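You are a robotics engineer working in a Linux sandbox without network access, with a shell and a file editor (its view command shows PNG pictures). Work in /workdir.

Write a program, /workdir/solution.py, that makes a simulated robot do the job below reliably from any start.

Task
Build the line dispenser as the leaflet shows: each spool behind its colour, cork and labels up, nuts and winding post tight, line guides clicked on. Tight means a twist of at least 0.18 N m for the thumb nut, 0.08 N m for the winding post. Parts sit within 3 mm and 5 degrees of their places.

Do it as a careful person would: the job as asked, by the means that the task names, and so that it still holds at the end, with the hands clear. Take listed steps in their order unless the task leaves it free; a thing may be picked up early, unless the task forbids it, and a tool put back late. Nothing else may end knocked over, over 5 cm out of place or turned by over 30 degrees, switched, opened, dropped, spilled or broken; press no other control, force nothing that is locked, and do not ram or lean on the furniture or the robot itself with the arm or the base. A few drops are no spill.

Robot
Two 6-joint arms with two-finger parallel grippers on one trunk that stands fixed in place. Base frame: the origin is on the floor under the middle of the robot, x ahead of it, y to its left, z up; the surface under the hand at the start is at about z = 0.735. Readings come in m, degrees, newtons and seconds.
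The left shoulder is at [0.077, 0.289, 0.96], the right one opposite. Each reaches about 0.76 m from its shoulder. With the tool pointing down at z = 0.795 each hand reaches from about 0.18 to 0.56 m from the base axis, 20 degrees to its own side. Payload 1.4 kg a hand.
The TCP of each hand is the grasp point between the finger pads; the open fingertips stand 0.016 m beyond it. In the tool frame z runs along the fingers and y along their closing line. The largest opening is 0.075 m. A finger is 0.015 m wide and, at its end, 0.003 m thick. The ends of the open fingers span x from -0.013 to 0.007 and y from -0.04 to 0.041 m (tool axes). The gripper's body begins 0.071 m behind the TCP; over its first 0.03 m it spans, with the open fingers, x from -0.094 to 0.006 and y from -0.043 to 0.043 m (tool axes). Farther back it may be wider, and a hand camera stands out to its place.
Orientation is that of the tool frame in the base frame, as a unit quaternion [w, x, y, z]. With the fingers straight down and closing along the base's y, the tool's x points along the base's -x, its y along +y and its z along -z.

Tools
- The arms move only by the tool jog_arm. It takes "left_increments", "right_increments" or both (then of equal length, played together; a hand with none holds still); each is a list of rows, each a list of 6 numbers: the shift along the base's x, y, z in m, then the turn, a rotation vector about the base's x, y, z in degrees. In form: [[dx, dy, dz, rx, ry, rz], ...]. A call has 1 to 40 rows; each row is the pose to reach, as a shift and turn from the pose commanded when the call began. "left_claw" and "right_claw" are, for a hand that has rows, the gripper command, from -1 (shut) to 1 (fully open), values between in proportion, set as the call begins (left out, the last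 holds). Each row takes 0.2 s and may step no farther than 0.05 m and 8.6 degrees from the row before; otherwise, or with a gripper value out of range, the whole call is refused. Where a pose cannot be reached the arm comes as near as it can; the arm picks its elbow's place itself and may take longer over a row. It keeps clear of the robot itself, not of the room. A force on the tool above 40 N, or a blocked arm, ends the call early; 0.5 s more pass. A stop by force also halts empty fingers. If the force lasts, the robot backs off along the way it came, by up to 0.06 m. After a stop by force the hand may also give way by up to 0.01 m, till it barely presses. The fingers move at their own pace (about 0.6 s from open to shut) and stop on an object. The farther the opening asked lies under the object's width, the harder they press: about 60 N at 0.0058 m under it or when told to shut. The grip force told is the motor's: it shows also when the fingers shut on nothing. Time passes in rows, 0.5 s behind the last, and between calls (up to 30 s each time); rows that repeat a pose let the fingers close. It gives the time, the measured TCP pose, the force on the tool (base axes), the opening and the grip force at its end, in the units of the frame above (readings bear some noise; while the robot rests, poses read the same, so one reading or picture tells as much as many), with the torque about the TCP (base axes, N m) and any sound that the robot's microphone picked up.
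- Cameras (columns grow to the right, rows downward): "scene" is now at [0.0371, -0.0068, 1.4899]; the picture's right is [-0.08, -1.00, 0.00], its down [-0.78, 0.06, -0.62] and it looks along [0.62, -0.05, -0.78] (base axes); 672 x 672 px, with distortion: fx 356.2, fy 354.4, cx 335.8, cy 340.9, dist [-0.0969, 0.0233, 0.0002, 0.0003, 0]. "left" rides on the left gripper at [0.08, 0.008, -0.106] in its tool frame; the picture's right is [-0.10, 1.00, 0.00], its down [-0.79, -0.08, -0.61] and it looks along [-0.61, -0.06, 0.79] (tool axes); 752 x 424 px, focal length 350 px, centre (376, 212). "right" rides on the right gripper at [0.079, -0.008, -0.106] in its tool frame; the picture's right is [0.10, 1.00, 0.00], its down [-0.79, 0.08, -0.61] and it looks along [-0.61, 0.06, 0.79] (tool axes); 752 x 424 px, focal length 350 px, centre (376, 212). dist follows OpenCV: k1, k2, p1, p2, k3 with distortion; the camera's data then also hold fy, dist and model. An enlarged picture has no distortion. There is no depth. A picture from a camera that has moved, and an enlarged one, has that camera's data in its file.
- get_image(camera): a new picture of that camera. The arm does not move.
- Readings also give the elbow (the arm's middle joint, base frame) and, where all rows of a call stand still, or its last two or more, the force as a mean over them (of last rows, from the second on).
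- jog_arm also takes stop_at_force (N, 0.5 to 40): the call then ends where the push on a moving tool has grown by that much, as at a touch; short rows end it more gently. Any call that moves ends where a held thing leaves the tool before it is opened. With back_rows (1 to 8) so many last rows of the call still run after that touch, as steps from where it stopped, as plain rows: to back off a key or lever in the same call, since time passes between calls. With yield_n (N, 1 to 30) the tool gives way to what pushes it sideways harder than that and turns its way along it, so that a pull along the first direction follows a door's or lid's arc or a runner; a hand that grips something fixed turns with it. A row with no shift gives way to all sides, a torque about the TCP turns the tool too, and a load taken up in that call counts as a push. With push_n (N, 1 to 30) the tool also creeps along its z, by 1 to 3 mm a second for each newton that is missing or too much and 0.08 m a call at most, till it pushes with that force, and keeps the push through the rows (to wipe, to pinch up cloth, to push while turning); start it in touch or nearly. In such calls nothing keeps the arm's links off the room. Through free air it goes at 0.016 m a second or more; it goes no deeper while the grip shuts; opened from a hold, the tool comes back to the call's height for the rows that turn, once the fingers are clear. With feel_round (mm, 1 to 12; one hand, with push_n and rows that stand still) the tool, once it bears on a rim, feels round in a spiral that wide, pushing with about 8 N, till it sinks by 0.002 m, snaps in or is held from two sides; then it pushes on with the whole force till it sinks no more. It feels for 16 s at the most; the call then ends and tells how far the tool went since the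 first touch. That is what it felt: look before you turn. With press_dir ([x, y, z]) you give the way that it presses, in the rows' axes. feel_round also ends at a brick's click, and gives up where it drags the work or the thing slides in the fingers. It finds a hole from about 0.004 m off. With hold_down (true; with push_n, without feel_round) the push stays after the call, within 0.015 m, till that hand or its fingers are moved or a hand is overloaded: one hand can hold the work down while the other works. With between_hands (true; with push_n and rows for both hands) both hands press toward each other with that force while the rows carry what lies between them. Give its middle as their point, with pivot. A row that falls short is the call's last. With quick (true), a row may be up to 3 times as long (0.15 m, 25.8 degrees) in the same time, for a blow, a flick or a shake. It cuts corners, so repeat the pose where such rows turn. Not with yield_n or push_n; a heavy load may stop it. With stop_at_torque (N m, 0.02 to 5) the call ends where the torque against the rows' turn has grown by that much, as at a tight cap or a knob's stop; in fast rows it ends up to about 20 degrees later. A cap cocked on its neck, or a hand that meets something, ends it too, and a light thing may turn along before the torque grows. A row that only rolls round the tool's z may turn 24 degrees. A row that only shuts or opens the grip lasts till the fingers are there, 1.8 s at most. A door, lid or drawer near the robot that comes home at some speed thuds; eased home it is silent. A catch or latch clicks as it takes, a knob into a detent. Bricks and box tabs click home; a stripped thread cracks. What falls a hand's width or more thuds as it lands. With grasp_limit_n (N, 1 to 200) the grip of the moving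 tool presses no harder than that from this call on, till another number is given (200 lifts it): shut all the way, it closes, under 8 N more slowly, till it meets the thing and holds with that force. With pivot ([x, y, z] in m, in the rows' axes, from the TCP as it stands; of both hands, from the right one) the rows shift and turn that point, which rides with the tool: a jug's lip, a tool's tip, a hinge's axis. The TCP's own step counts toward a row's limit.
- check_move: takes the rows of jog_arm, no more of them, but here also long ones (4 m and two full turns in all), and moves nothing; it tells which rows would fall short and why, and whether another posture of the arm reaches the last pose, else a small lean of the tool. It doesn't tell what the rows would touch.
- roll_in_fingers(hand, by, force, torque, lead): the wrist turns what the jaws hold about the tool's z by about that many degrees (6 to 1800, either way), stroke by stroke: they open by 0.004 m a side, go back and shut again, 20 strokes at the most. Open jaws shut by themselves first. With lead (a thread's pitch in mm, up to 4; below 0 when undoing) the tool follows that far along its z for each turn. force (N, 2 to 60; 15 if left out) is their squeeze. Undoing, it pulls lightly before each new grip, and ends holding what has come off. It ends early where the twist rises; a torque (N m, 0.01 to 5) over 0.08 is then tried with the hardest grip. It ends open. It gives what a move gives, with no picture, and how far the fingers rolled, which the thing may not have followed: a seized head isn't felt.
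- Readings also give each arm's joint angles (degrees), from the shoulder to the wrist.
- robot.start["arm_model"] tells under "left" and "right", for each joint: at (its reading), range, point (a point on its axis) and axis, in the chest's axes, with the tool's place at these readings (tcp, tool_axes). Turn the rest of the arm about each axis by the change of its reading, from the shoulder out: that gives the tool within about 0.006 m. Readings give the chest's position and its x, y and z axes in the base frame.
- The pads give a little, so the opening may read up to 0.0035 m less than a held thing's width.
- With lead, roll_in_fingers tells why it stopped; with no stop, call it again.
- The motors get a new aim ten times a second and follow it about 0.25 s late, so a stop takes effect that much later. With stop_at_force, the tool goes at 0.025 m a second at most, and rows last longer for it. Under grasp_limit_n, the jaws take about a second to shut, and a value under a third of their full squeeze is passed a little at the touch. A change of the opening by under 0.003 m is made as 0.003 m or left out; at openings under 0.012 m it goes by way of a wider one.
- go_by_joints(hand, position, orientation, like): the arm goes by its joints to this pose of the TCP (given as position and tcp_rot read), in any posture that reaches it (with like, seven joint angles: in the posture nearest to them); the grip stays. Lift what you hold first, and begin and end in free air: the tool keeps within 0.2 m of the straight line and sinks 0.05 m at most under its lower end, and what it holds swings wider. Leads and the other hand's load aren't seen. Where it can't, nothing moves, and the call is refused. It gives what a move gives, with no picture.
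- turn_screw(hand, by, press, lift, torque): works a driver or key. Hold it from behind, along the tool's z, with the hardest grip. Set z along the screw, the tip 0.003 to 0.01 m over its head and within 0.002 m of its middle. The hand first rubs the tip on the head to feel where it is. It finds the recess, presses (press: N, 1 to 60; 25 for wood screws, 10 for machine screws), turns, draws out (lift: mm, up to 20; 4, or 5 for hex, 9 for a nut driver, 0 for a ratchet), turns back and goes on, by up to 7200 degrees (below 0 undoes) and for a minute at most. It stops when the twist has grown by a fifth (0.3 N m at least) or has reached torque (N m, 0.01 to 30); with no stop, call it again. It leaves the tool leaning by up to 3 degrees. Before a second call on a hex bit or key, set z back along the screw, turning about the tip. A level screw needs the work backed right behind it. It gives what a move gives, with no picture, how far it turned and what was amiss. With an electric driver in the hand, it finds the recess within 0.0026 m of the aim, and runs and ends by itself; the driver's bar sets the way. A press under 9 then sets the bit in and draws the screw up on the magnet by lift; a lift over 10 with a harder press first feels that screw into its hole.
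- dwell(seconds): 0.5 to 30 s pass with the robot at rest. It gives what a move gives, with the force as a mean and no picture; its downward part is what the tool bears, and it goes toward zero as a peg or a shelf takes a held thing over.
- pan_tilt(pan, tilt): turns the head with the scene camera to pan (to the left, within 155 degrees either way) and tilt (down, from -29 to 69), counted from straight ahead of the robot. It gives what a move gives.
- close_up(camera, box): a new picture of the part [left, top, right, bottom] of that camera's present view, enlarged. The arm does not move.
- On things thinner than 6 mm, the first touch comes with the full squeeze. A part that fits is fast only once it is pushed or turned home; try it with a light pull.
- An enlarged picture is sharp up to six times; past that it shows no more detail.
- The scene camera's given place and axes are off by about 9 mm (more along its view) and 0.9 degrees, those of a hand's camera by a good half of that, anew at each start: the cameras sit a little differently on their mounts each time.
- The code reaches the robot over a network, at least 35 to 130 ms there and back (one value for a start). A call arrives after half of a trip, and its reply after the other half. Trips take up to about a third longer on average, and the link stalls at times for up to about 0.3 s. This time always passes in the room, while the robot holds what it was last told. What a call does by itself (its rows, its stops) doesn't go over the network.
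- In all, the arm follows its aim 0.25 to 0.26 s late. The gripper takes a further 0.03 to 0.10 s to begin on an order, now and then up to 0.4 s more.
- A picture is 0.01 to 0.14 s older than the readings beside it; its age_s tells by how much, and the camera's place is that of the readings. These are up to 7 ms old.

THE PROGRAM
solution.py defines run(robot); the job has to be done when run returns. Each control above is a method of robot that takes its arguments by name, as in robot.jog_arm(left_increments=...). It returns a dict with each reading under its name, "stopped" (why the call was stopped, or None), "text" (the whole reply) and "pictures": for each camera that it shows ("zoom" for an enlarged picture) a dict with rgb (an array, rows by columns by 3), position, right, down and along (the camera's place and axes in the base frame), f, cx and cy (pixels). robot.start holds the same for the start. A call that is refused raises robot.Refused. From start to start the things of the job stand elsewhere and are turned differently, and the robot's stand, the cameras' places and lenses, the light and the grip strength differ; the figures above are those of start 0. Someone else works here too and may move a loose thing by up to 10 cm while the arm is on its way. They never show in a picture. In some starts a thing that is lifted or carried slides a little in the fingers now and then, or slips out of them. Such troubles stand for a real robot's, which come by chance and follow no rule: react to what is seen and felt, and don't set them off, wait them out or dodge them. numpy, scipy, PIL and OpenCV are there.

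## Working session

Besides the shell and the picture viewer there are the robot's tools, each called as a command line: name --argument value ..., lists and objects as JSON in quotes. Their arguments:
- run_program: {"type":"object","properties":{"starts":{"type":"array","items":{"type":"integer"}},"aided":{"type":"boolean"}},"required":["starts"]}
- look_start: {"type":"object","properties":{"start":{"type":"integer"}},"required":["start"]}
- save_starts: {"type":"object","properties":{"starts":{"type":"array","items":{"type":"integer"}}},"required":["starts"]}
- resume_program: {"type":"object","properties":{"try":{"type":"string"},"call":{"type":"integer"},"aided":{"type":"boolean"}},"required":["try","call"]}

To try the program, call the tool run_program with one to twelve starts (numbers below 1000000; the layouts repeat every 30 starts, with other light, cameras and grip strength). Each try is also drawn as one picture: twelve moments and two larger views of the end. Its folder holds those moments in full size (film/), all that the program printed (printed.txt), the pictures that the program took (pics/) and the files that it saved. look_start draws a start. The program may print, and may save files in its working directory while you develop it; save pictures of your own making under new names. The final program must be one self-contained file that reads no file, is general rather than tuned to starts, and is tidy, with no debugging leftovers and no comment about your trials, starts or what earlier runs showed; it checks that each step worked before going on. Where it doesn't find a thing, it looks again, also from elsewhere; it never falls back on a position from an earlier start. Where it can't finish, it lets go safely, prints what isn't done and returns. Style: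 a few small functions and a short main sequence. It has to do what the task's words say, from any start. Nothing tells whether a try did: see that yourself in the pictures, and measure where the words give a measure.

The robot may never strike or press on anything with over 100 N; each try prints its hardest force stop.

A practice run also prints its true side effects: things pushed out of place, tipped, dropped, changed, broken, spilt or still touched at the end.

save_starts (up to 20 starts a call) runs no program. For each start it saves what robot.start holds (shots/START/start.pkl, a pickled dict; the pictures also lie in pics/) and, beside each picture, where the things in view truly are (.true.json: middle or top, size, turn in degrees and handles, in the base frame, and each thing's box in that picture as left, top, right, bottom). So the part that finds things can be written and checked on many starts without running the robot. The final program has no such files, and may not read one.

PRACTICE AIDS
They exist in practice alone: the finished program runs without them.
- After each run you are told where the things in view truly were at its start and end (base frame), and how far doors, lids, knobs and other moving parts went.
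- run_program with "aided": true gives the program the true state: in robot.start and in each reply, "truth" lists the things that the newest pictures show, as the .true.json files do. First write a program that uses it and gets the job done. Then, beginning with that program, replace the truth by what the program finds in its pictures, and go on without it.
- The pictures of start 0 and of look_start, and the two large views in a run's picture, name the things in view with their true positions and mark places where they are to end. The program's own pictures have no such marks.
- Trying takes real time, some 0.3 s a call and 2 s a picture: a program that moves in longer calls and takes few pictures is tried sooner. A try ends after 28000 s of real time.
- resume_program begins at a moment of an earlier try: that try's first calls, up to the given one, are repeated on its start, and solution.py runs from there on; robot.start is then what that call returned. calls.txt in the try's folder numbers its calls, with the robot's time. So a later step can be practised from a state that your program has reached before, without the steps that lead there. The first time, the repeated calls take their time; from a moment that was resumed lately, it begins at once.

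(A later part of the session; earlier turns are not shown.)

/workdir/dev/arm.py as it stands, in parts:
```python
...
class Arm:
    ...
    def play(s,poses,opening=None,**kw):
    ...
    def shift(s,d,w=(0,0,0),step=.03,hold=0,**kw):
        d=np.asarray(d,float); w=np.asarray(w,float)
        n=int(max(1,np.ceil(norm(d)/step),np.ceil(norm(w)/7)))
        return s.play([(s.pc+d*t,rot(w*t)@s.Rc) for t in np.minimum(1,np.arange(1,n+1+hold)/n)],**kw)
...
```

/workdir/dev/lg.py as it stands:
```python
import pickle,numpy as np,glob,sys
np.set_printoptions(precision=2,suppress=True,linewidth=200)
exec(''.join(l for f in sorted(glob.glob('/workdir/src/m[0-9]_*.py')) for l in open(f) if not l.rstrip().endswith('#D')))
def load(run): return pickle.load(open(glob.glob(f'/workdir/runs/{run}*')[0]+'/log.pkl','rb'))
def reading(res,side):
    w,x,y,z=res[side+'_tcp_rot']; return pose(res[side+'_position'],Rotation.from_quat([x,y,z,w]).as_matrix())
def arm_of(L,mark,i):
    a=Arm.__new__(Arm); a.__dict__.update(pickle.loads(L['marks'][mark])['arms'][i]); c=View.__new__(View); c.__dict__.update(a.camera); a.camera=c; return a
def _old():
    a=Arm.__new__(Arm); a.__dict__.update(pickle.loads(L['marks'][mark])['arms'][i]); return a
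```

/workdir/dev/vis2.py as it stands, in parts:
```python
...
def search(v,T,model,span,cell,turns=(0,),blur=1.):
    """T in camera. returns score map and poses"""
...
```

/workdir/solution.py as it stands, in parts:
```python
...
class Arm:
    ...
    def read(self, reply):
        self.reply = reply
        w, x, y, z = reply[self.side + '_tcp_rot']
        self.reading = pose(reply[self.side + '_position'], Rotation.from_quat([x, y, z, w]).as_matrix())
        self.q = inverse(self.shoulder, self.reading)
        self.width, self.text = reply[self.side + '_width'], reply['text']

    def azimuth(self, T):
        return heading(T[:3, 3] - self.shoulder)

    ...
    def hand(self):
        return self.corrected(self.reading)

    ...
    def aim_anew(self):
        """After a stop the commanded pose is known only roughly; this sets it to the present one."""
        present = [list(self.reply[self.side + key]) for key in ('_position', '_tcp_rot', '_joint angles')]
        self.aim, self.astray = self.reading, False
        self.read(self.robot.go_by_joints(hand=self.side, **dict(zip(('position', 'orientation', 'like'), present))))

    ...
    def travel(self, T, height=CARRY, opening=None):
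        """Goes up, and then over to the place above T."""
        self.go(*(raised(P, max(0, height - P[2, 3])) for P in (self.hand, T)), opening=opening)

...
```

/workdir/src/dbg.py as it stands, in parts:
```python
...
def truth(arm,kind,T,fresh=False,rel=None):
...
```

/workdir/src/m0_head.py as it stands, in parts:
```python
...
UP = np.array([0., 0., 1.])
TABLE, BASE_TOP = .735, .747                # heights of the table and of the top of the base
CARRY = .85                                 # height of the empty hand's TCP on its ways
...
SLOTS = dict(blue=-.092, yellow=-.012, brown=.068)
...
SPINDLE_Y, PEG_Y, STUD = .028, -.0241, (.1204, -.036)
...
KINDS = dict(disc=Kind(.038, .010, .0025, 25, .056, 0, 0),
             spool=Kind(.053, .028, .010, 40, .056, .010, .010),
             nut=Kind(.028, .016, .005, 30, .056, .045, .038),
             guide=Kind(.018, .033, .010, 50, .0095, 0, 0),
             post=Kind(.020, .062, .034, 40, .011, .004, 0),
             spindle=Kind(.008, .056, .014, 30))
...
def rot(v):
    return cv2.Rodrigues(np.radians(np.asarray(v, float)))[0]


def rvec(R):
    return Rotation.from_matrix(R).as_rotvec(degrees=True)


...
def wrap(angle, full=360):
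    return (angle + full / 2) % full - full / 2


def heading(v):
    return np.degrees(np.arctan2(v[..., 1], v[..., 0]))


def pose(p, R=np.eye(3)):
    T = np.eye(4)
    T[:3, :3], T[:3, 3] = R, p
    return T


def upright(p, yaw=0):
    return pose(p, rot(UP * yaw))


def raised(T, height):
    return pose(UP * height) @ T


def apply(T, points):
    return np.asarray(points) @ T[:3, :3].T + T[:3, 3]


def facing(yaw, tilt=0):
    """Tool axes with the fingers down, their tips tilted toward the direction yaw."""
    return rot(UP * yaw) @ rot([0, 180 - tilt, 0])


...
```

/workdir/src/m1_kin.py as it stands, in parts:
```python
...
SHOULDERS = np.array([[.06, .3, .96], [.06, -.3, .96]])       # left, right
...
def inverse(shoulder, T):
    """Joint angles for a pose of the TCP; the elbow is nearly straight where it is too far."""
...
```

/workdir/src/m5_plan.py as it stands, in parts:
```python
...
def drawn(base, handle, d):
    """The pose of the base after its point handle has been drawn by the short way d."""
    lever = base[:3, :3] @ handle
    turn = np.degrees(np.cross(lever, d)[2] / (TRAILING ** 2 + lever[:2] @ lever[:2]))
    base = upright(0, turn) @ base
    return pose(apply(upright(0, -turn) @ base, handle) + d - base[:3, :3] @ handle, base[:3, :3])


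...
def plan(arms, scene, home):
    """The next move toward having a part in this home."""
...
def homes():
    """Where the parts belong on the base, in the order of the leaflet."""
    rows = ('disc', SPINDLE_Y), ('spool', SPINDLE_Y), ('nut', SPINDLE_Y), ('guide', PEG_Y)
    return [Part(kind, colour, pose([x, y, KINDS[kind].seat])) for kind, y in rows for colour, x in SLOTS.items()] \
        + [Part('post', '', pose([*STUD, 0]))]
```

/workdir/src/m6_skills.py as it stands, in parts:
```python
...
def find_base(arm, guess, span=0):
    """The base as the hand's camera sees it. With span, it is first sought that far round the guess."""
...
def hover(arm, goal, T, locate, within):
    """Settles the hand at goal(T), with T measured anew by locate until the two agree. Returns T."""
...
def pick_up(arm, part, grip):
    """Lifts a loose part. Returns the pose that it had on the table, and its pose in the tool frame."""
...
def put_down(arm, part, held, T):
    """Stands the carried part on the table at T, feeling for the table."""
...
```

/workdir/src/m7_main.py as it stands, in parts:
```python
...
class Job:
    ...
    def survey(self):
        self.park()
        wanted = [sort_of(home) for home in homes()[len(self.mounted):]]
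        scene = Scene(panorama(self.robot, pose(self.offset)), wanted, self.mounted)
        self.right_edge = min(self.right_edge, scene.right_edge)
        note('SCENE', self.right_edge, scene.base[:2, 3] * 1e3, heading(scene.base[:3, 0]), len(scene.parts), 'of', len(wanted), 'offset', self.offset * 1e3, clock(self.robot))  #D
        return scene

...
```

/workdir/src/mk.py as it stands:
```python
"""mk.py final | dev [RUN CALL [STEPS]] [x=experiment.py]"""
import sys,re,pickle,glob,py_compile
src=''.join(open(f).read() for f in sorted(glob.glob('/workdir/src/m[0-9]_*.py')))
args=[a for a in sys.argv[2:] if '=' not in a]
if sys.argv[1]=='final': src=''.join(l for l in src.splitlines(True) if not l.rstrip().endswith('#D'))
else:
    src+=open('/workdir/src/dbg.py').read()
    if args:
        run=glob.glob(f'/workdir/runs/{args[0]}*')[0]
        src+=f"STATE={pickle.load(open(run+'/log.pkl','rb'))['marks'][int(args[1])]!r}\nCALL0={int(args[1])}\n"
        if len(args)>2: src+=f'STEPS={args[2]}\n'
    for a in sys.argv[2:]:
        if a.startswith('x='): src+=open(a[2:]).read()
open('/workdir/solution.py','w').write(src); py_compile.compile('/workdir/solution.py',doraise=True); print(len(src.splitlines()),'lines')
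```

```bash
cd /workdir; awk '/---- mark 1379/,/---- mark 1447/' runs/030_start2/notes.txt | cut -c1-170 | head -30; sed -n 1395,1406p runs/030_start2/calls.txt | cut -c1-200; cd dev; python - <<'E'
exec(open('/workdir/dev/lg.py').read())
L=load('030_start2')
for n,name,kw,res,p in L['log']:
    if 1392<=n<=1406: print(n,name,kw,np.array(res['right_position'])*1e3,res['right_joint angles'],res['right_wrist_force'])
    if res.get('truth') and 1340<n<1420:
        t=[t for t in res['truth'] if t['name']=='winding post']
        if t: print('   ',n,t[0]['centre'],t[0]['tilt'])
E
```

```text
---- mark 1379
SCENE -0.45 [372. 150.] 172.0 1 of 2 offset [-4.92 -0.21  0.  ] t=2298.1 call=1382 pics=371
MOVE shift_part right guide  [530. -32.] -105 tilt 20 to [388. -36.]
guide score 0.88 like 0.87 95 [-1.35  0.13  0.1 ] moved [ 6.5  -8.65 -2.4 ] [-0.02 -0.19 -4.33]
guide score 0.91 like 0.9 94 [-1.38  0.12  0.11] moved [2.05 7.37 2.22] [-0.33  0.07  0.1 ]
  off [ -5.09  -8.77 -13.2 ] [-0.85  1.71 -0.61]
guide score 0.89 like 0.88 96 [-1.4   0.12  0.11] moved [-0.13  0.39  0.39] [-0.19 -0.04  0.09]
  off [ -4.45  -2.05 -22.09] [-0.88  1.62 -0.45]
guide score 0.74 like 0.69 95 [-1.55  0.13  0.11] moved [1.89 0.36 0.72] [ 0.09 -0.17  0.99]
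  off [-12.37  -5.64 -31.03] [-1.87  3.17 -1.24]
guide score 0.9 like 0.88 95 [-1.39  0.12  0.1 ] moved [1.17 1.15 5.42] [ 0.54 -0.63 -0.69]
  off [  0.05  -0.64 -11.42] [ 0.21 -0.3   0.48]
guide score 0.89 like 0.88 95 [-1.38  0.12  0.1 ] moved [-5.16 -3.16 -7.33] [-0.5  -0.18 -0.43]
  off [2.6  2.28 3.01] [ 0.12 -0.17  0.31]
  creep [ 2.6   2.28 41.01]
  creep [-3.44 -1.42  6.2 ]
  creep [-3.95 -1.62 -0.1 ]
  creep [-3.95 -1.52 -0.09]
shut 0.0172 [ 2.71 -2.38 -0.78]
  !! 1402 stopped in row 13 (right hand): the arm was blocked; the commanded pose is now the measured one
MISS stopped in row 13 (right hand): the arm was blocked; the commanded pose is now the measured one
---- mark 1406
SCENE -0.45 [372. 150.] 172.0 1 of 2 offset [-4.92 -0.21  0.  ] t=2345.1 call=1409 pics=379
MOVE mount left guide  [389.5  -45.13] -50 tilt 0 guide brown [ 68.  -24.1] 180
guide score 0.81 like 0.79 91 [-1.21  0.09  0.06] moved [ 2.39  3.95 -3.36] [-0.53  0.3   1.72]
guide score 0.84 like 0.81 96 [-1.31  0.08  0.05] moved [-0.08 -0.38  2.06] [-0.6   0.44  0.53]
  off [-0.43 -0.38 -4.78] [-0.13  0.47 -0.42]
  creep [-0.43 -0.38 33.22]
  creep [-0.33 -2.88 -1.86]
  creep [-0.43 -0.88 -1.96]
1395 2325.1 s get_image
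1396 2327.2 s jog_arm
1397 2328.2 s jog_arm
1398 2329.3 s jog_arm
1399 2330.3 s jog_arm
1400 2331.3 s jog_arm
1401 2333.2 s jog_arm
1402 2336.9 s jog_arm
1403 2337.7 s jog_arm
1404 2338.8 s jog_arm
1405 2340.2 s jog_arm
1406 2341.0 s go_by_joints
    1341 [0.436, -0.159, 0.75] 88
    1342 [0.436, -0.159, 0.75] 88
    1343 [0.436, -0.159, 0.75] 88
    1344 [0.436, -0.159, 0.75] 88
    1345 [0.436, -0.159, 0.75] 88
    1346 [0.436, -0.159, 0.75] 88
    1347 [0.436, -0.159, 0.75] 88
    1348 [0.436, -0.159, 0.75] 88
    1349 [0.436, -0.159, 0.75] 88
    1350 [0.436, -0.159, 0.75] 88
    1351 [0.436, -0.159, 0.75] 88
    1352 [0.436, -0.159, 0.75] 88
    1353 [0.436, -0.159, 0.75] 88
    1354 [0.436, -0.159, 0.75] 88
    1355 [0.436, -0.159, 0.75] 88
    1356 [0.436, -0.159, 0.75] 88
    1357 [0.436, -0.159, 0.75] 88
    1358 [0.436, -0.159, 0.75] 88
    1359 [0.436, -0.159, 0.75] 88
    1360 [0.436, -0.159, 0.75] 88
    1361 [0.436, -0.159, 0.75] 88
    1362 [0.436, -0.159, 0.75] 88
    1363 [0.436, -0.159, 0.75] 88
    1364 [0.436, -0.159, 0.75] 88
    1365 [0.436, -0.159, 0.75] 88
    1366 [0.436, -0.159, 0.75] 88
    1367 [0.436, -0.159, 0.75] 88
    1368 [0.436, -0.159, 0.75] 88
    1369 [0.436, -0.159, 0.75] 88
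    1370 [0.436, -0.159, 0.75] 88
    1371 [0.436, -0.159, 0.75] 88
    1372 [0.436, -0.159, 0.75] 88
    1373 [0.436, -0.159, 0.75] 88
    1374 [0.436, -0.159, 0.75] 88
    1375 [0.436, -0.159, 0.75] 88
    1376 [0.436, -0.159, 0.75] 88
    1377 [0.436, -0.159, 0.75] 88
    1378 [0.436, -0.159, 0.75] 88
    1379 [0.436, -0.159, 0.75] 88
    1380 [0.436, -0.159, 0.75] 88
    1381 [0.436, -0.159, 0.75] 88
    1382 [0.436, -0.159, 0.75] 88
    1383 [0.436, -0.159, 0.75] 88
    1384 [0.436, -0.159, 0.75] 88
    1385 [0.436, -0.159, 0.75] 88
    1386 [0.436, -0.159, 0.75] 88
    1387 [0.436, -0.159, 0.75] 88
    1388 [0.436, -0.159, 0.75] 88
    1389 [0.436, -0.159, 0.75] 88
    1390 [0.436, -0.159, 0.75] 88
    1391 [0.436, -0.159, 0.75] 88
1392 jog_arm {} [536.4 -30.5 796.2] [30.2, 79.0, 0.0, 17.9, 71.9, 103.2, 47.2] [-1.7, -2.8, 0.8]
    1392 [0.436, -0.159, 0.75] 88Traceback (most recent call last):
  File "<stdin>", line 4, in <module>
KeyError: 'right_position'
```

```bash
cd /workdir/dev; cat > tr.py <<'E'
"""tr.py RUN : changes of the true state"""
exec(open('/workdir/dev/lg.py').read())
L=load(sys.argv[1]); names=sys.argv[2:]; last={}
for n,name,kw,res,p in L['log']:
    if not p or not res.get('truth'): continue
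    for t in res['truth']:
        if names and not any(s in t['name'] for s in names): continue
        key=(t['name'],t.get('id') or t.get('colour'))
        s=(np.array(t['centre']),t.get('tilt'))
        olds=last.setdefault(key,[])
        if not any(norm(o[0]-s[0])<.004 and abs((o[1] or 0)-(s[1] or 0))<10 for o in olds): olds.append(s); print(n,key,t['centre'],t.get('tilt'))
E
python tr.py 030_start2 post; python - <<'E'
exec(open('/workdir/dev/lg.py').read())
L=load('030_start2'); print([r for n,_,_,r,p in L['log'] if p][3]['truth'][:4])
E
```

```text
4 ('winding post', None) [0.469, -0.175, 0.77] 0
346 ('winding post', None) [0.431, -0.157, 0.75] 88
352 ('winding post', None) [0.436, -0.159, 0.75] 88
[{'name': 'dispenser base', 'centre': [0.465, 0.144, 0.769], 'size': [0.28, 0.13, 0.068], 'yaw': -178.0, 'tilt': 0, 'foot_top_z': [0.735, 0.803]}, {'name': 'brake disc', 'centre': [0.554, 0.426, 0.74], 'size': [0.037, 0.037, 0.01], 'yaw': -81.0, 'tilt': 0, 'foot_top_z': [0.735, 0.745]}, {'name': 'suture spool', 'centre': [0.576, 0.32, 0.749], 'size': [0.052, 0.052, 0.028], 'yaw': -113.0, 'tilt': 0, 'foot_top_z': [0.735, 0.763]}, {'name': 'brake disc', 'centre': [0.686, 0.123, 0.74], 'size': [0.037, 0.037, 0.01], 'yaw': 43.0, 'tilt': 0, 'foot_top_z': [0.735, 0.745]}]
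```

```bash
cd /workdir; awk '/---- mark 304/,/---- mark 35/' runs/030_start2/notes.txt | cut -c1-170 | head -40; cd dev; python - <<'E'
exec(open('/workdir/dev/lg.py').read())
L=load('030_start2')
for n,name,kw,res,p in L['log']:
    if 305<=n<=346 and 'right_position' in res:
        t=[(t['centre'],t['tilt']) for t in res.get('truth') or [] if t['name']=='winding post'] if p else ''
        print(n,name,kw,np.array(res['right_position'])*1e3,inverse(SHOULDERS[1],reading(res,'right')).round(),t)
E
```

```text
---- mark 304
SCENE -0.45 [378. 150.] 172.0 7 of 7 offset [ 0.08  2.16 -0.  ] t=489.5 call=307 pics=101
MOVE shift_part right nut  [ 561. -194.] -78 tilt 0 to [ 364. -132.]
nut score 0.83 like 0.79 99 [-0.77  0.39  1.07] moved [-25.12  -5.47 -18.52] [-0.62  0.39  0.  ]
nut score 0.19 like -0.97 48 [-0.57  0.15  0.12] moved [ -4.07 -11.07   4.4 ] [ 0.34 -0.44  0.03]
MISS the nut is not where it was
---- mark 315
  !! 316 right hand out of reach, approached as far as the arm can: row 2 (row 2: joint 4 at its end (1 is at the shoulder); short by 0.009 m and 2.0 degrees)
MISS a pose is out of reach
---- mark 316
SCENE -0.45 [378. 150.] 172.0 7 of 7 offset [ 0.08  2.16 -0.  ] t=512.5 call=319 pics=105
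MOVE shift_part right nut  [ 561. -194.] -78 tilt 0 to [ 364. -132.]
nut score 0.82 like 0.74 92 [-0.95  0.39  1.09] moved [-3.2  -4.75 13.85] [ 0.22 -0.88 -0.01]
nut score 0.8 like 0.62 91 [-1.28  0.39  1.08] moved [1.6  2.48 1.42] [ 0.14 -0.62  0.04]
  off [ 3.29 -3.38 -5.68] [-0.18 -1.02  0.03]
nut score 0.74 like 0.48 85 [-1.43  0.39  1.1 ] moved [2.42 0.16 1.88] [ 0.11  0.02 -0.01]
  off [ -3.95  -0.93 -18.53] [-0.18  0.77 -0.13]
nut score 0.71 like 0.48 83 [-1.39  0.4   1.09] moved [ 2.09 -0.32 -0.98] [-0.35  0.24 -0.08]
  off [ -7.15  -0.71 -11.75] [-0.12  1.02  0.04]
nut score 0.71 like 0.45 83 [-1.45  0.39  1.09] moved [2.37 0.46 0.64] [-0.05  0.17  0.07]
  off [ -9.22  -2.07 -15.5 ] [-0.16  1.34 -0.03]
nut score 0.78 like 0.56 89 [-1.35  0.39  1.1 ] moved [-1.69 -0.26 -0.35] [-0.02 -0.27  0.44]
  off [-1.7   0.09 -8.05] [-0.08 -0.2  -0.38]
  creep [-1.7   0.09 17.95]
  creep [ 1.   -2.11 -3.16]
  creep [ 4.9   1.09 -0.17]
  creep [ 4.5  -1.71 -1.67]
shut 0.0269 [0.19 2.81 1.77]
down [ 373.49 -132.26  731.39] T [0.375, -0.129, 0.743] tilt 3
---- mark 350
305 jog_arm {'left_claw': 1.0} [ 257.8 -403.3  954.4] [-28.   3. 108.  73.  -1.  -0.] 
308 jog_arm {'right_claw': 0.28} [ 557.5 -197.1  857. ] [ 6. 66. 31. 83. -1. 84.] 
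310 jog_arm {} [ 537.7 -200.1  816.3] [ 6. 63. 47. 74. -1. 84.] 
311 jog_arm {} [ 539.8 -201.2  769.4] [ 6. 67. 50. 67. -1. 85.] 
313 jog_arm {} [ 542.4 -202.3  772.3] [ 6. 67. 48. 69. -1. 85.] 
314 jog_arm {'right_claw': 0.8133333333333335} [ 542.8 -201.9  772.8] [ 6. 67. 48. 69. -1. 85.] 
315 jog_arm {} [ 545.5 -202.6  823.8] [ 6. 69. 33. 83. -1. 84.] 
316 jog_arm {'right_claw': 1.0} [ 575.5 -199.8  850. ] [ 6. 71. 24. 84. -1. 85.] 
317 jog_arm {'right_claw': 1.0} [ 255.1 -410.3  926.2] [-31.   5. 113.  67.  -2.  -0.] 
320 jog_arm {'right_claw': 0.28} [ 563.9 -193.3  842.7] [ 6. 63. 41. 74. -2. 83.] 
322 jog_arm {} [ 577.8 -193.5  814.1] [ 6. 73. 27. 78. -2. 84.] 
323 jog_arm {} [ 562.3 -197.7  778. ] [ 6. 75. 31. 77. -1. 84.] 
325 jog_arm {} [ 557.5 -195.1  767. ] [ 7. 78. 28. 79. -1. 85.] 
327 jog_arm {} [ 556.4 -195.2  772.8] [ 7. 78. 27. 80. -1. 85.] 
329 jog_arm {} [ 556.7 -196.1  769.7] [ 6. 79. 25. 81. -1. 84.] 
331 jog_arm {} [ 562.5 -194.2  776.8] [ 7. 79. 24. 81. -1. 85.] 
333 jog_arm {} [ 565.2 -196.4  755.7] [ 6. 81. 24. 79. -1. 84.] 
334 jog_arm {} [ 569.1 -193.2  758.7] [ 7. 81. 24. 78. -1. 84.] 
335 jog_arm {} [ 568.7 -196.   757.2] [ 6. 81. 24. 78. -1. 84.] 
336 jog_arm {} [ 568.2 -193.6  757.3] [ 7. 81. 24. 78. -1. 84.] 
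337 jog_arm {'grasp_limit_n': 30, 'right_claw': -1.0} [ 566.9 -193.5  757.1] [ 7. 81. 24. 78. -1. 84.] 
338 jog_arm {} [ 562.  -195.5  758.2] [ 6. 81. 24. 80. -1. 84.] 
339 jog_arm {} [ 364.6 -143.2  843.1] [26. 37. 89. 60. -2. -1.] 
340 jog_arm {} [ 371.3 -134.4  776.5] [27. 43. 94. 46. -3. -2.] 
341 jog_arm {} [ 370.7 -134.8  769.9] [27. 44. 95. 45. -3. -2.] 
342 jog_arm {} [ 371.2 -134.2  763.9] [27. 45. 95. 44. -3. -2.] 
343 jog_arm {} [ 371.3 -134.2  757.5] [27. 45. 95. 43. -3. -2.] 
344 jog_arm {} [ 371.7 -133.9  755.3] [27. 46. 95. 43. -3. -2.] 
345 jog_arm {} [ 371.7 -133.9  755.1] [27. 46. 95. 42. -3. -2.] 
```

```bash
cd /workdir/dev; cat > hl.py <<'E'
exec(open('/workdir/dev/lg.py').read())
import re
for d in sorted(glob.glob(f'/workdir/runs/{sys.argv[1]}*')):
    run=d.split('/')[-1]; L=load(run); B=[(n,[t for t in r['truth'] if t['name']=='dispenser base']) for n,_,_,r,p in L['log'] if p and r.get('truth')]
    B=[(n,upright([*t[0]['centre'][:2],BASE_TOP],t[0]['yaw'])) for n,t in B if t]
    lines=open(d+'/notes.txt').read().split('---- mark ')[1:]
    marks=[int(b.split()[0]) for b in lines]+[10**9]
    for i,b in enumerate(lines):
        m=re.search(r'MOVE haul (\w+) (\w+) (\w+) .*tilt (\d+) \[(.*)\]',b)
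        if not m: continue
        way=np.array(m[5].split(),float); a=[T for n,T in B if n>marks[i]][0]; e=[T for n,T in B if n>marks[i+1]]
        if not e: continue
        e=e[0]; at=np.array([SLOTS[m[3]],SPINDLE_Y,0]); mv=apply(e,at)-apply(a,at); sh=SHOULDERS[int(m[1]=='right')]
        out=[]
        for c in (.06,.08,.11):
            TRAILING=c; T=a
            for k in range(20): T=drawn(T,at,mv/20)
            out.append(round(float(wrap(heading(T[:3,0])-heading(a[:3,0])))))
        st=re.findall(r'haul .*\] \[(.*)\]',b)[1:]
        print(run[4:],m[1][0],m[3],'r',norm((apply(a,at)-sh)[:2]).round(2),'dir',wrap(heading(way)-heading(apply(a,at)-sh)).round(),'want',way[:2]*1e3,'got',mv[:2].round(3)*1e3,'turn',wrap(heading(e[:3,0])-heading(a[:3,0])).round(),'model',out,'strain',np.array(st[-1].split(),float).round() if st else '')
E
python hl.py 030
```

```text
start0 l yellow r 0.61 dir -141.0 want [-250.  -70.] got [-141.  -54.] turn 50.0 model [24, 13, 6] strain [-6. -1.  2.  6. 15. -2.]
start0 r brown r 0.56 dir 137.0 want [-120.   30.] got [-62.  24.] turn 3.0 model [11, 8, 5] strain [  6.  -3.   3.  11. -13.   2.]
start0 l yellow r 0.45 dir -98.0 want [-60. -60.] got [-59. -55.] turn 21.0 model [26, 15, 8] strain [-8.  0.  0.  0. 18. -5.]
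start0 l brown r 0.5 dir -75.0 want [-10. -20.] got [ 0. -6.] turn -1.0 model [-3, -2, -1] strain [-8.  1. -0. -8. 15. -4.]
start0 l brown r 0.5 dir -75.0 want [-10. -20.] got [0. 0.] turn 0.0 model [0, 0, 0] strain [ -7.   4.  -1. -18.  13.  -5.]
start0 l brown r 0.5 dir -75.0 want [-10. -20.] got [0. 0.] turn 0.0 model [0, 0, 0] strain [ -8.   3.   0. -10.  15.  -4.]
start0 l brown r 0.5 dir -75.0 want [-10. -20.] got [0. 0.] turn 0.0 model [0, 0, 0] strain [ -8.   3.   1. -11.  16.  -5.]
start0 l brown r 0.5 dir -75.0 want [-10. -20.] got [0. 0.] turn 0.0 model [0, 0, 0] strain [ -7.   4.  -0. -20.  13.  -4.]
start0 l brown r 0.5 dir -75.0 want [-10. -20.] got [-0. -7.] turn -2.0 model [-3, -3, -2] strain [-8.  1. -0. -9. 17. -5.]
start0 l brown r 0.51 dir -74.0 want [-10. -20.] got [ 1. -2.] turn -1.0 model [-1, -1, -1] strain [ -7.   2.  -0. -20.  14.  -3.]
start0 l blue r 0.39 dir -68.0 want [-20. -30.] got [-16. -34.] turn 9.0 model [16, 13, 10] strain [-6.  1. -3. -9. 18. -6.]
start0 l blue r 0.41 dir 151.0 want [ 0. 20.] got [ 2. 16.] turn -4.0 model [-7, -6, -4] strain [ 1. -3.  0.  8. -3. -2.]
start0 l blue r 0.4 dir -31.0 want [ -0. -20.] got [0. 0.] turn 0.0 model [0, 0, 0] strain [ -3.   2.  -2. -24.   7.  -2.]
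start0 l blue r 0.4 dir -31.0 want [ -0. -20.] got [0. 1.] turn 0.0 model [0, 0, 0] strain [ -5.   6.  -5. -34.  10.  -2.]
start0 l blue r 0.4 dir -57.0 want [-10. -20.] got [ -4. -12.] turn 3.0 model [5, 4, 3] strain [ -5.  -1.   0. -18.  14.  -4.]
start2 l yellow r 0.46 dir -156.0 want [-100.    0.] got [-62.  -3.] turn -6.0 model [-23, -14, -8] strain [-3. -1.  4. 15.  7. -1.]
start2 l yellow r 0.4 dir -166.0 want [-40.  10.] got [-32.   8.] turn -4.0 model [-11, -7, -4] strain [-1. -3.  2. 13.  1.  0.]
start22 l blue r 0.3 dir -67.0 want [ -30. -100.] got [-14. -61.] turn 14.0 model [22, 19, 14] strain [-5.  1. -3. -9. 19. -4.]
start9 l yellow r 0.52 dir -138.0 want [-150.  -40.] got [-152.  -47.] turn 10.0 model [14, 7, 3] strain [-6. -1.  3. 10. 18. -3.]
```

```bash
cd /workdir/src; cat > x2.py <<'E'
def experiment(job):
    r=job.robot; scene=job.survey(); L,R=job.arms
    out=[]
    for tilt in (0,25):
      for yaw in (-90,-45,0,45,90):
        for z in (.755,.81):
            ps=[]
            for i,y in enumerate((-.1,-.03,.04,.11,.2,.3)):
                for x in (.20,.225,.25,.275,.3,.33)[::1 if i%2 else -1]:
                    az=L.azimuth(pose([x,y,z])); ps.append(pose([x,y,z],facing(az,tilt)@rot(-UP*yaw)))
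            for half in (ps[:18],ps[18:]):
                try: t=r.check_move(left_increments=[np.r_[T[:3,3]-L.aim[:3,3],rvec(T[:3,:3]@L.aim[:3,:3].T)].tolist() for T in half])['text']
                except r.Refused as e: t='REFUSED '+str(e)
                out.append((half,t))
    _pk.dump(out,open('cm.pkl','wb')); print(out[0][1][:1500])
    home=homes()[len(job.mounted)]; move=plan(job.arms,scene,home); arm,part,grip,home=move.details; kind=KINDS['guide']
    origin,held=pick_up(arm,part,grip)
    over_pin=raised(home.pose,kind.pin+.006)
    arm.travel(scene.base@over_pin@inv(held),CARRY+kind.hold); base=find_base(arm,scene.base,.035)
    for aside in ((3,0),(-3,0),(0,3),(0,0),(-2,-2)):
        goal=pose(np.r_[aside,0]/1e3)@over_pin@inv(held)
        base=hover(arm,lambda T:T@goal,base,lambda T,s:find_base(arm,T),.0008)
        print('lined',aside,truth(arm,'guide',arm.hand@held,False,inv(base)@arm.hand@held))
        arm.shift(-UP*.007,.003); print(' at',(inv(base)@arm.hand@held-home.pose)[:3,3]*1e3); t0=r.time
        arm.play([arm.aim],push_n=16,feel_round=4); print(' ',r.time-t0,[l for l in arm.text.split('\n') if not l.startswith(('left','right','chest','head','time'))])
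        print(' at',(inv(base)@arm.hand@held-home.pose)[:3,3]*1e3,'aim-reading',(arm.aim-arm.reading)[:3,3]*1e3,truth(arm,'guide',arm.hand@held,True,inv(base)@home.pose))
        arm.aim_anew()
        for k in range(6):
            if (inv(base)@arm.hand@held)[2,3]>.012: break
            arm.shift(UP*.01)
        print(' up',k,truth(arm,'guide',arm.hand@held,True,inv(base)@arm.hand@held))
    put_down(arm,part,held,origin)
E
python mk.py dev 030_start9 803 x=x2.py
```

```text
1387 lines
```

resume_program --try "030_start9" --call 803 --aided true

```text
start 9: the program crashed; ended at 1517 s after 59 calls; force stops 0; side effects: disp guide is still touched; picture: runs/031_start9/film.png
truly, at the start (base frame, m): dispenser base middle [0.497, 0.045, 0.769], turned -88.0 degrees; brake disc middle [0.627, -0.074, 0.74], turned -98.0 degrees; suture spool middle [0.54, 0.329, 0.749], turned -106.0 degrees; brake disc middle [0.547, 0.414, 0.74], turned 177.0 degrees; suture spool middle [0.583, 0.241, 0.749], turned -64.0 degrees; brake disc middle [0.665, 0.056, 0.74], turned -173.0 degrees; suture spool middle [0.41, 0.252, 0.749], turned -52.0 degrees; thumb nut middle [0.496, -0.213, 0.747], turned 3.0 degrees; line guide middle [0.406, -0.217, 0.755], turned -79.0 degrees; thumb nut middle [0.499, -0.283, 0.747], turned 3.0 degrees; line guide middle [0.408, -0.269, 0.755], turned -99.0 degrees; thumb nut middle [0.502, -0.353, 0.747], turned 3.0 degrees; line guide middle [0.411, -0.321, 0.755], turned -82.0 degrees; winding post middle [0.418, -0.372, 0.77], turned 3.0 degrees; fittings tray middle [0.449, -0.29, 0.74], turned -87.0 degrees
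truly, at the end (base frame, m): dispenser base middle [0.348, -0.007, 0.769], turned -78.0 degrees; suture spool middle [0.355, 0.089, 0.771], turned -170.0 degrees; brake disc middle [0.355, 0.09, 0.752], turned 50.0 degrees; suture spool middle [0.372, 0.011, 0.771], turned -105.0 degrees; brake disc middle [0.39, -0.067, 0.752], turned -39.0 degrees; suture spool middle [0.39, -0.067, 0.771], turned 21.0 degrees; thumb nut middle [0.355, 0.089, 0.793], turned 115.0 degrees; line guide middle [0.304, 0.078, 0.763], turned -77.0 degrees; thumb nut middle [0.372, 0.011, 0.793], turned 24.0 degrees; line guide middle [0.408, -0.269, 0.755], turned -99.0 degrees; thumb nut middle [0.39, -0.067, 0.793], turned 16.0 degrees; line guide middle [0.411, -0.321, 0.755], turned -82.0 degrees; winding post middle [0.418, -0.372, 0.77], turned 3.0 degrees; fittings tray middle [0.449, -0.29, 0.74], turned -87.0 degrees
left hand would fall short: row 1, 2, 3, 4, 5, 6, 7, 8, 9, 10, 11, 12, 13, 14, 15, 16, 17, 18 (row 1: joint 6 at its end (1 is at the shoulder); short by 0.404 m and 93.0 degrees; no clear posture reaches the last pose from here)
lined (3, 0) T-est [-0.06 -1.27  1.55] tilt 1 yaw 1.0
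 at [2.12 0.18 8.86]
Traceback (most recent call last):
  File "solution.py", line 1347, in run
    if 'experiment' in globals(): return experiment(job)
                                         ~~~~~~~~~~^^^^^
  File "solution.py", line 1380, in experiment
    arm.play([arm.aim],push_n=16,feel_round=4); print(' ',r.time-t0,[l for l in arm.text.split('\n') if not l.startswith(('left','right','chest','head','time'))])
    ~~~~~~~~^^^^^^^^^^^^^^^^^^^^^^^^^^^^^^^^^^
  File "solution.py", line 212, in play
    raise Miss(reply['stopped'] or 'a pose is out of reach')
<run_path>.Miss: stopped in row 1 (right hand): it sank and bears again, or is held from two sides; the commanded pose is now the measured one
```

```bash
cd /workdir; tail -5 runs/031_start9/notes.txt | cut -c1-250; python - <<'E'
import pickle
o=pickle.load(open('/workdir/runs/031_start9/cm.pkl','rb'))
for i in (8,9,10,11,14,15,18,19,28,29): print(i,o[i][1][:330])
E
cd dev; python - <<'E'
exec(open('/workdir/dev/lg.py').read())
L=load('031_start9')
for n,name,kw,res,p in L['log'][-2:]: print(n,name,kw,res['time'],res['right_position'],res['right_wrist_force'],[k for k in res if not k.startswith(('left','right'))])
E
```

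```text
base 95 [342.59  -3.64] -77.89 lean [-2.05  1.28] sag -3.05
  off [-0.56 -0.74 -3.55] [-0.23  0.25  0.06]
  !! 862 heard: snap
  !! 862 stopped in row 1 (right hand): it sank and bears again, or is held from two sides; the commanded pose is now the measured one
END t=1517.2 call=862 pics=7
8 left hand would fall short: row 6, 7, 18 (row 6: the arm would meet the robot's body; short by 0.024 m and 3.0 degrees; no clear posture reaches the last pose from here; it does with the tool turned by [-14.0, 26.0, 0.0] degrees about the base axes)
9 left hand would fall short: row 1, 2, 3, 4, 5, 6, 7, 8, 9, 10, 11, 12, 13, 14, 15, 16, 17 (row 1: the arm would meet the robot's body; short by 0.303 m and 75.0 degrees; another posture of the arm reaches the last pose)
10 left hand would fall short: row 6, 7, 18 (row 6: the arm would meet the robot's body; short by 0.02 m and 2.0 degrees; no clear posture reaches the last pose from here)
11 left hand would fall short: row 1, 2, 3, 4, 5, 6, 7, 8, 9, 10, 11, 12, 13, 14, 15, 16, 17 (row 1: the arm would meet the robot's body; short by 0.28 m and 72.0 degrees; another posture of the arm reaches the last pose)
14 every row is in reach
15 left hand would fall short: row 1, 2, 3, 4, 5, 6, 7, 13 (row 1: the arm would meet the robot's body; short by 0.278 m and 43.0 degrees; another posture of the arm reaches the last pose)
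18 every row is in reach
19 left hand would fall short: row 1, 2, 3, 12, 13, 14 (row 1: the arm would meet the robot's body; short by 0.207 m and 12.0 degrees; another posture of the arm reaches the last pose)
28 left hand would fall short: row 1, 2, 3, 4, 5, 6, 7, 8, 9, 10, 11, 12, 13, 14, 15, 16, 17, 18 (row 1: the arm would meet the robot's body; short by 0.465 m and 81.0 degrees; no clear posture reaches the last pose from here)
29 left hand would fall short: row 1, 2, 3, 4, 5, 6, 7, 8, 9, 10, 11, 12, 13, 14, 15, 16, 17, 18 (row 1: the arm would meet the robot's body; short by 0.31 m and 78.0 degrees; another posture of the arm reaches the last pose)
861 jog_arm {} 1511.7 [0.3008, 0.0772, 0.7818] [-0.4, 0.3, 1.8] ['stopped', 'time', 'chest position', 'chest axes', 'head pan, tilt', 'truth']
862 jog_arm {'push_n': 16, 'feel_round': 4} 1517.2 [0.3012, 0.0791, 0.7713] [-0.4, 0.5, 3.6] ['stopped', 'time', 'the right tool went since the first touch', 'chest position', 'chest axes', 'head pan, tilt', 'heard', 'stopped in row 1 (right hand)', 'truth']
```

```bash
cd /workdir; grep -h "^stroke\|^sits" runs/030_start{2,9,13}/notes.txt | awk '/^stroke/{printf "%d/%d ", $7, $9; last=1; next} last{print substr($0,1,60); last=0}'; grep -n "roll_in_fingers" dev/*.py | cut -c1-220
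```

```text
185/0 186/0 185/0 185/0 185/0 185/0 185/0 185/0 185/0 185/0 185/0 34/1 9/2 sits [ 0.09 -0.14  0.6 ] T-est [ 0.19 -0.35 -0.6 ] tilt 0 ya
184/0 183/0 183/0 183/0 183/0 183/0 183/0 182/0 183/0 183/0 182/0 51/1 22/2 sits [ 0.06 -0.51  0.52] T-est [-0.02  0.12 -0.52] tilt 0 ya
179/0 179/0 179/0 179/0 180/0 180/0 179/0 180/0 179/0 180/0 180/0 43/1 19/2 sits [-0.15 -0.53  0.3 ] T-est [-0.05  0.23 -0.3 ] tilt 0 ya
185/0 182/0 182/0 182/0 182/0 182/0 182/0 182/0 182/0 183/0 182/0 14/1 16/2 sits [-0.56  0.56  0.37] T-est [ 0.11 -1.75 -0.37] tilt 0 ya
184/0 186/0 185/0 185/0 186/0 186/0 185/0 184/0 184/0 184/0 184/0 38/1 11/2 sits [-0.41  0.07  0.2 ] T-est [-0.21 -0.85 -0.2 ] tilt 0 ya
184/0 184/0 185/0 184/0 184/0 185/0 183/0 182/0 184/0 185/0 183/0 185/0 75/1 31/2 sits [ 0.07  0.07 -0.69] T-est [-0.65  0.54  0.69] tilt 0 ya
185/0 185/0 185/0 185/0 185/0 185/0 185/0 185/0 185/0 185/0 186/0 44/1 15/2 sits [ 0.71 -1.2  -0.95] T-est [-0.42 -0.07  0.95] tilt 0 ya
182/0 182/0 183/0 184/0 182/0 182/0 182/0 182/0 183/0 182/0 182/0 29/1 5/2 sits [ 0.29 -1.01 -0.49] T-est [-0.49  0.43  0.49] tilt 0 ya
dev/e9.py:18:        a.take(robot.roll_in_fingers(hand=a.side,by=720,lead=1.25,torque=.25)); st(a,'roll'); print(a.last['text'][:600]); full(a); show(a.seen,NAME[kind],'dispenser base')
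```

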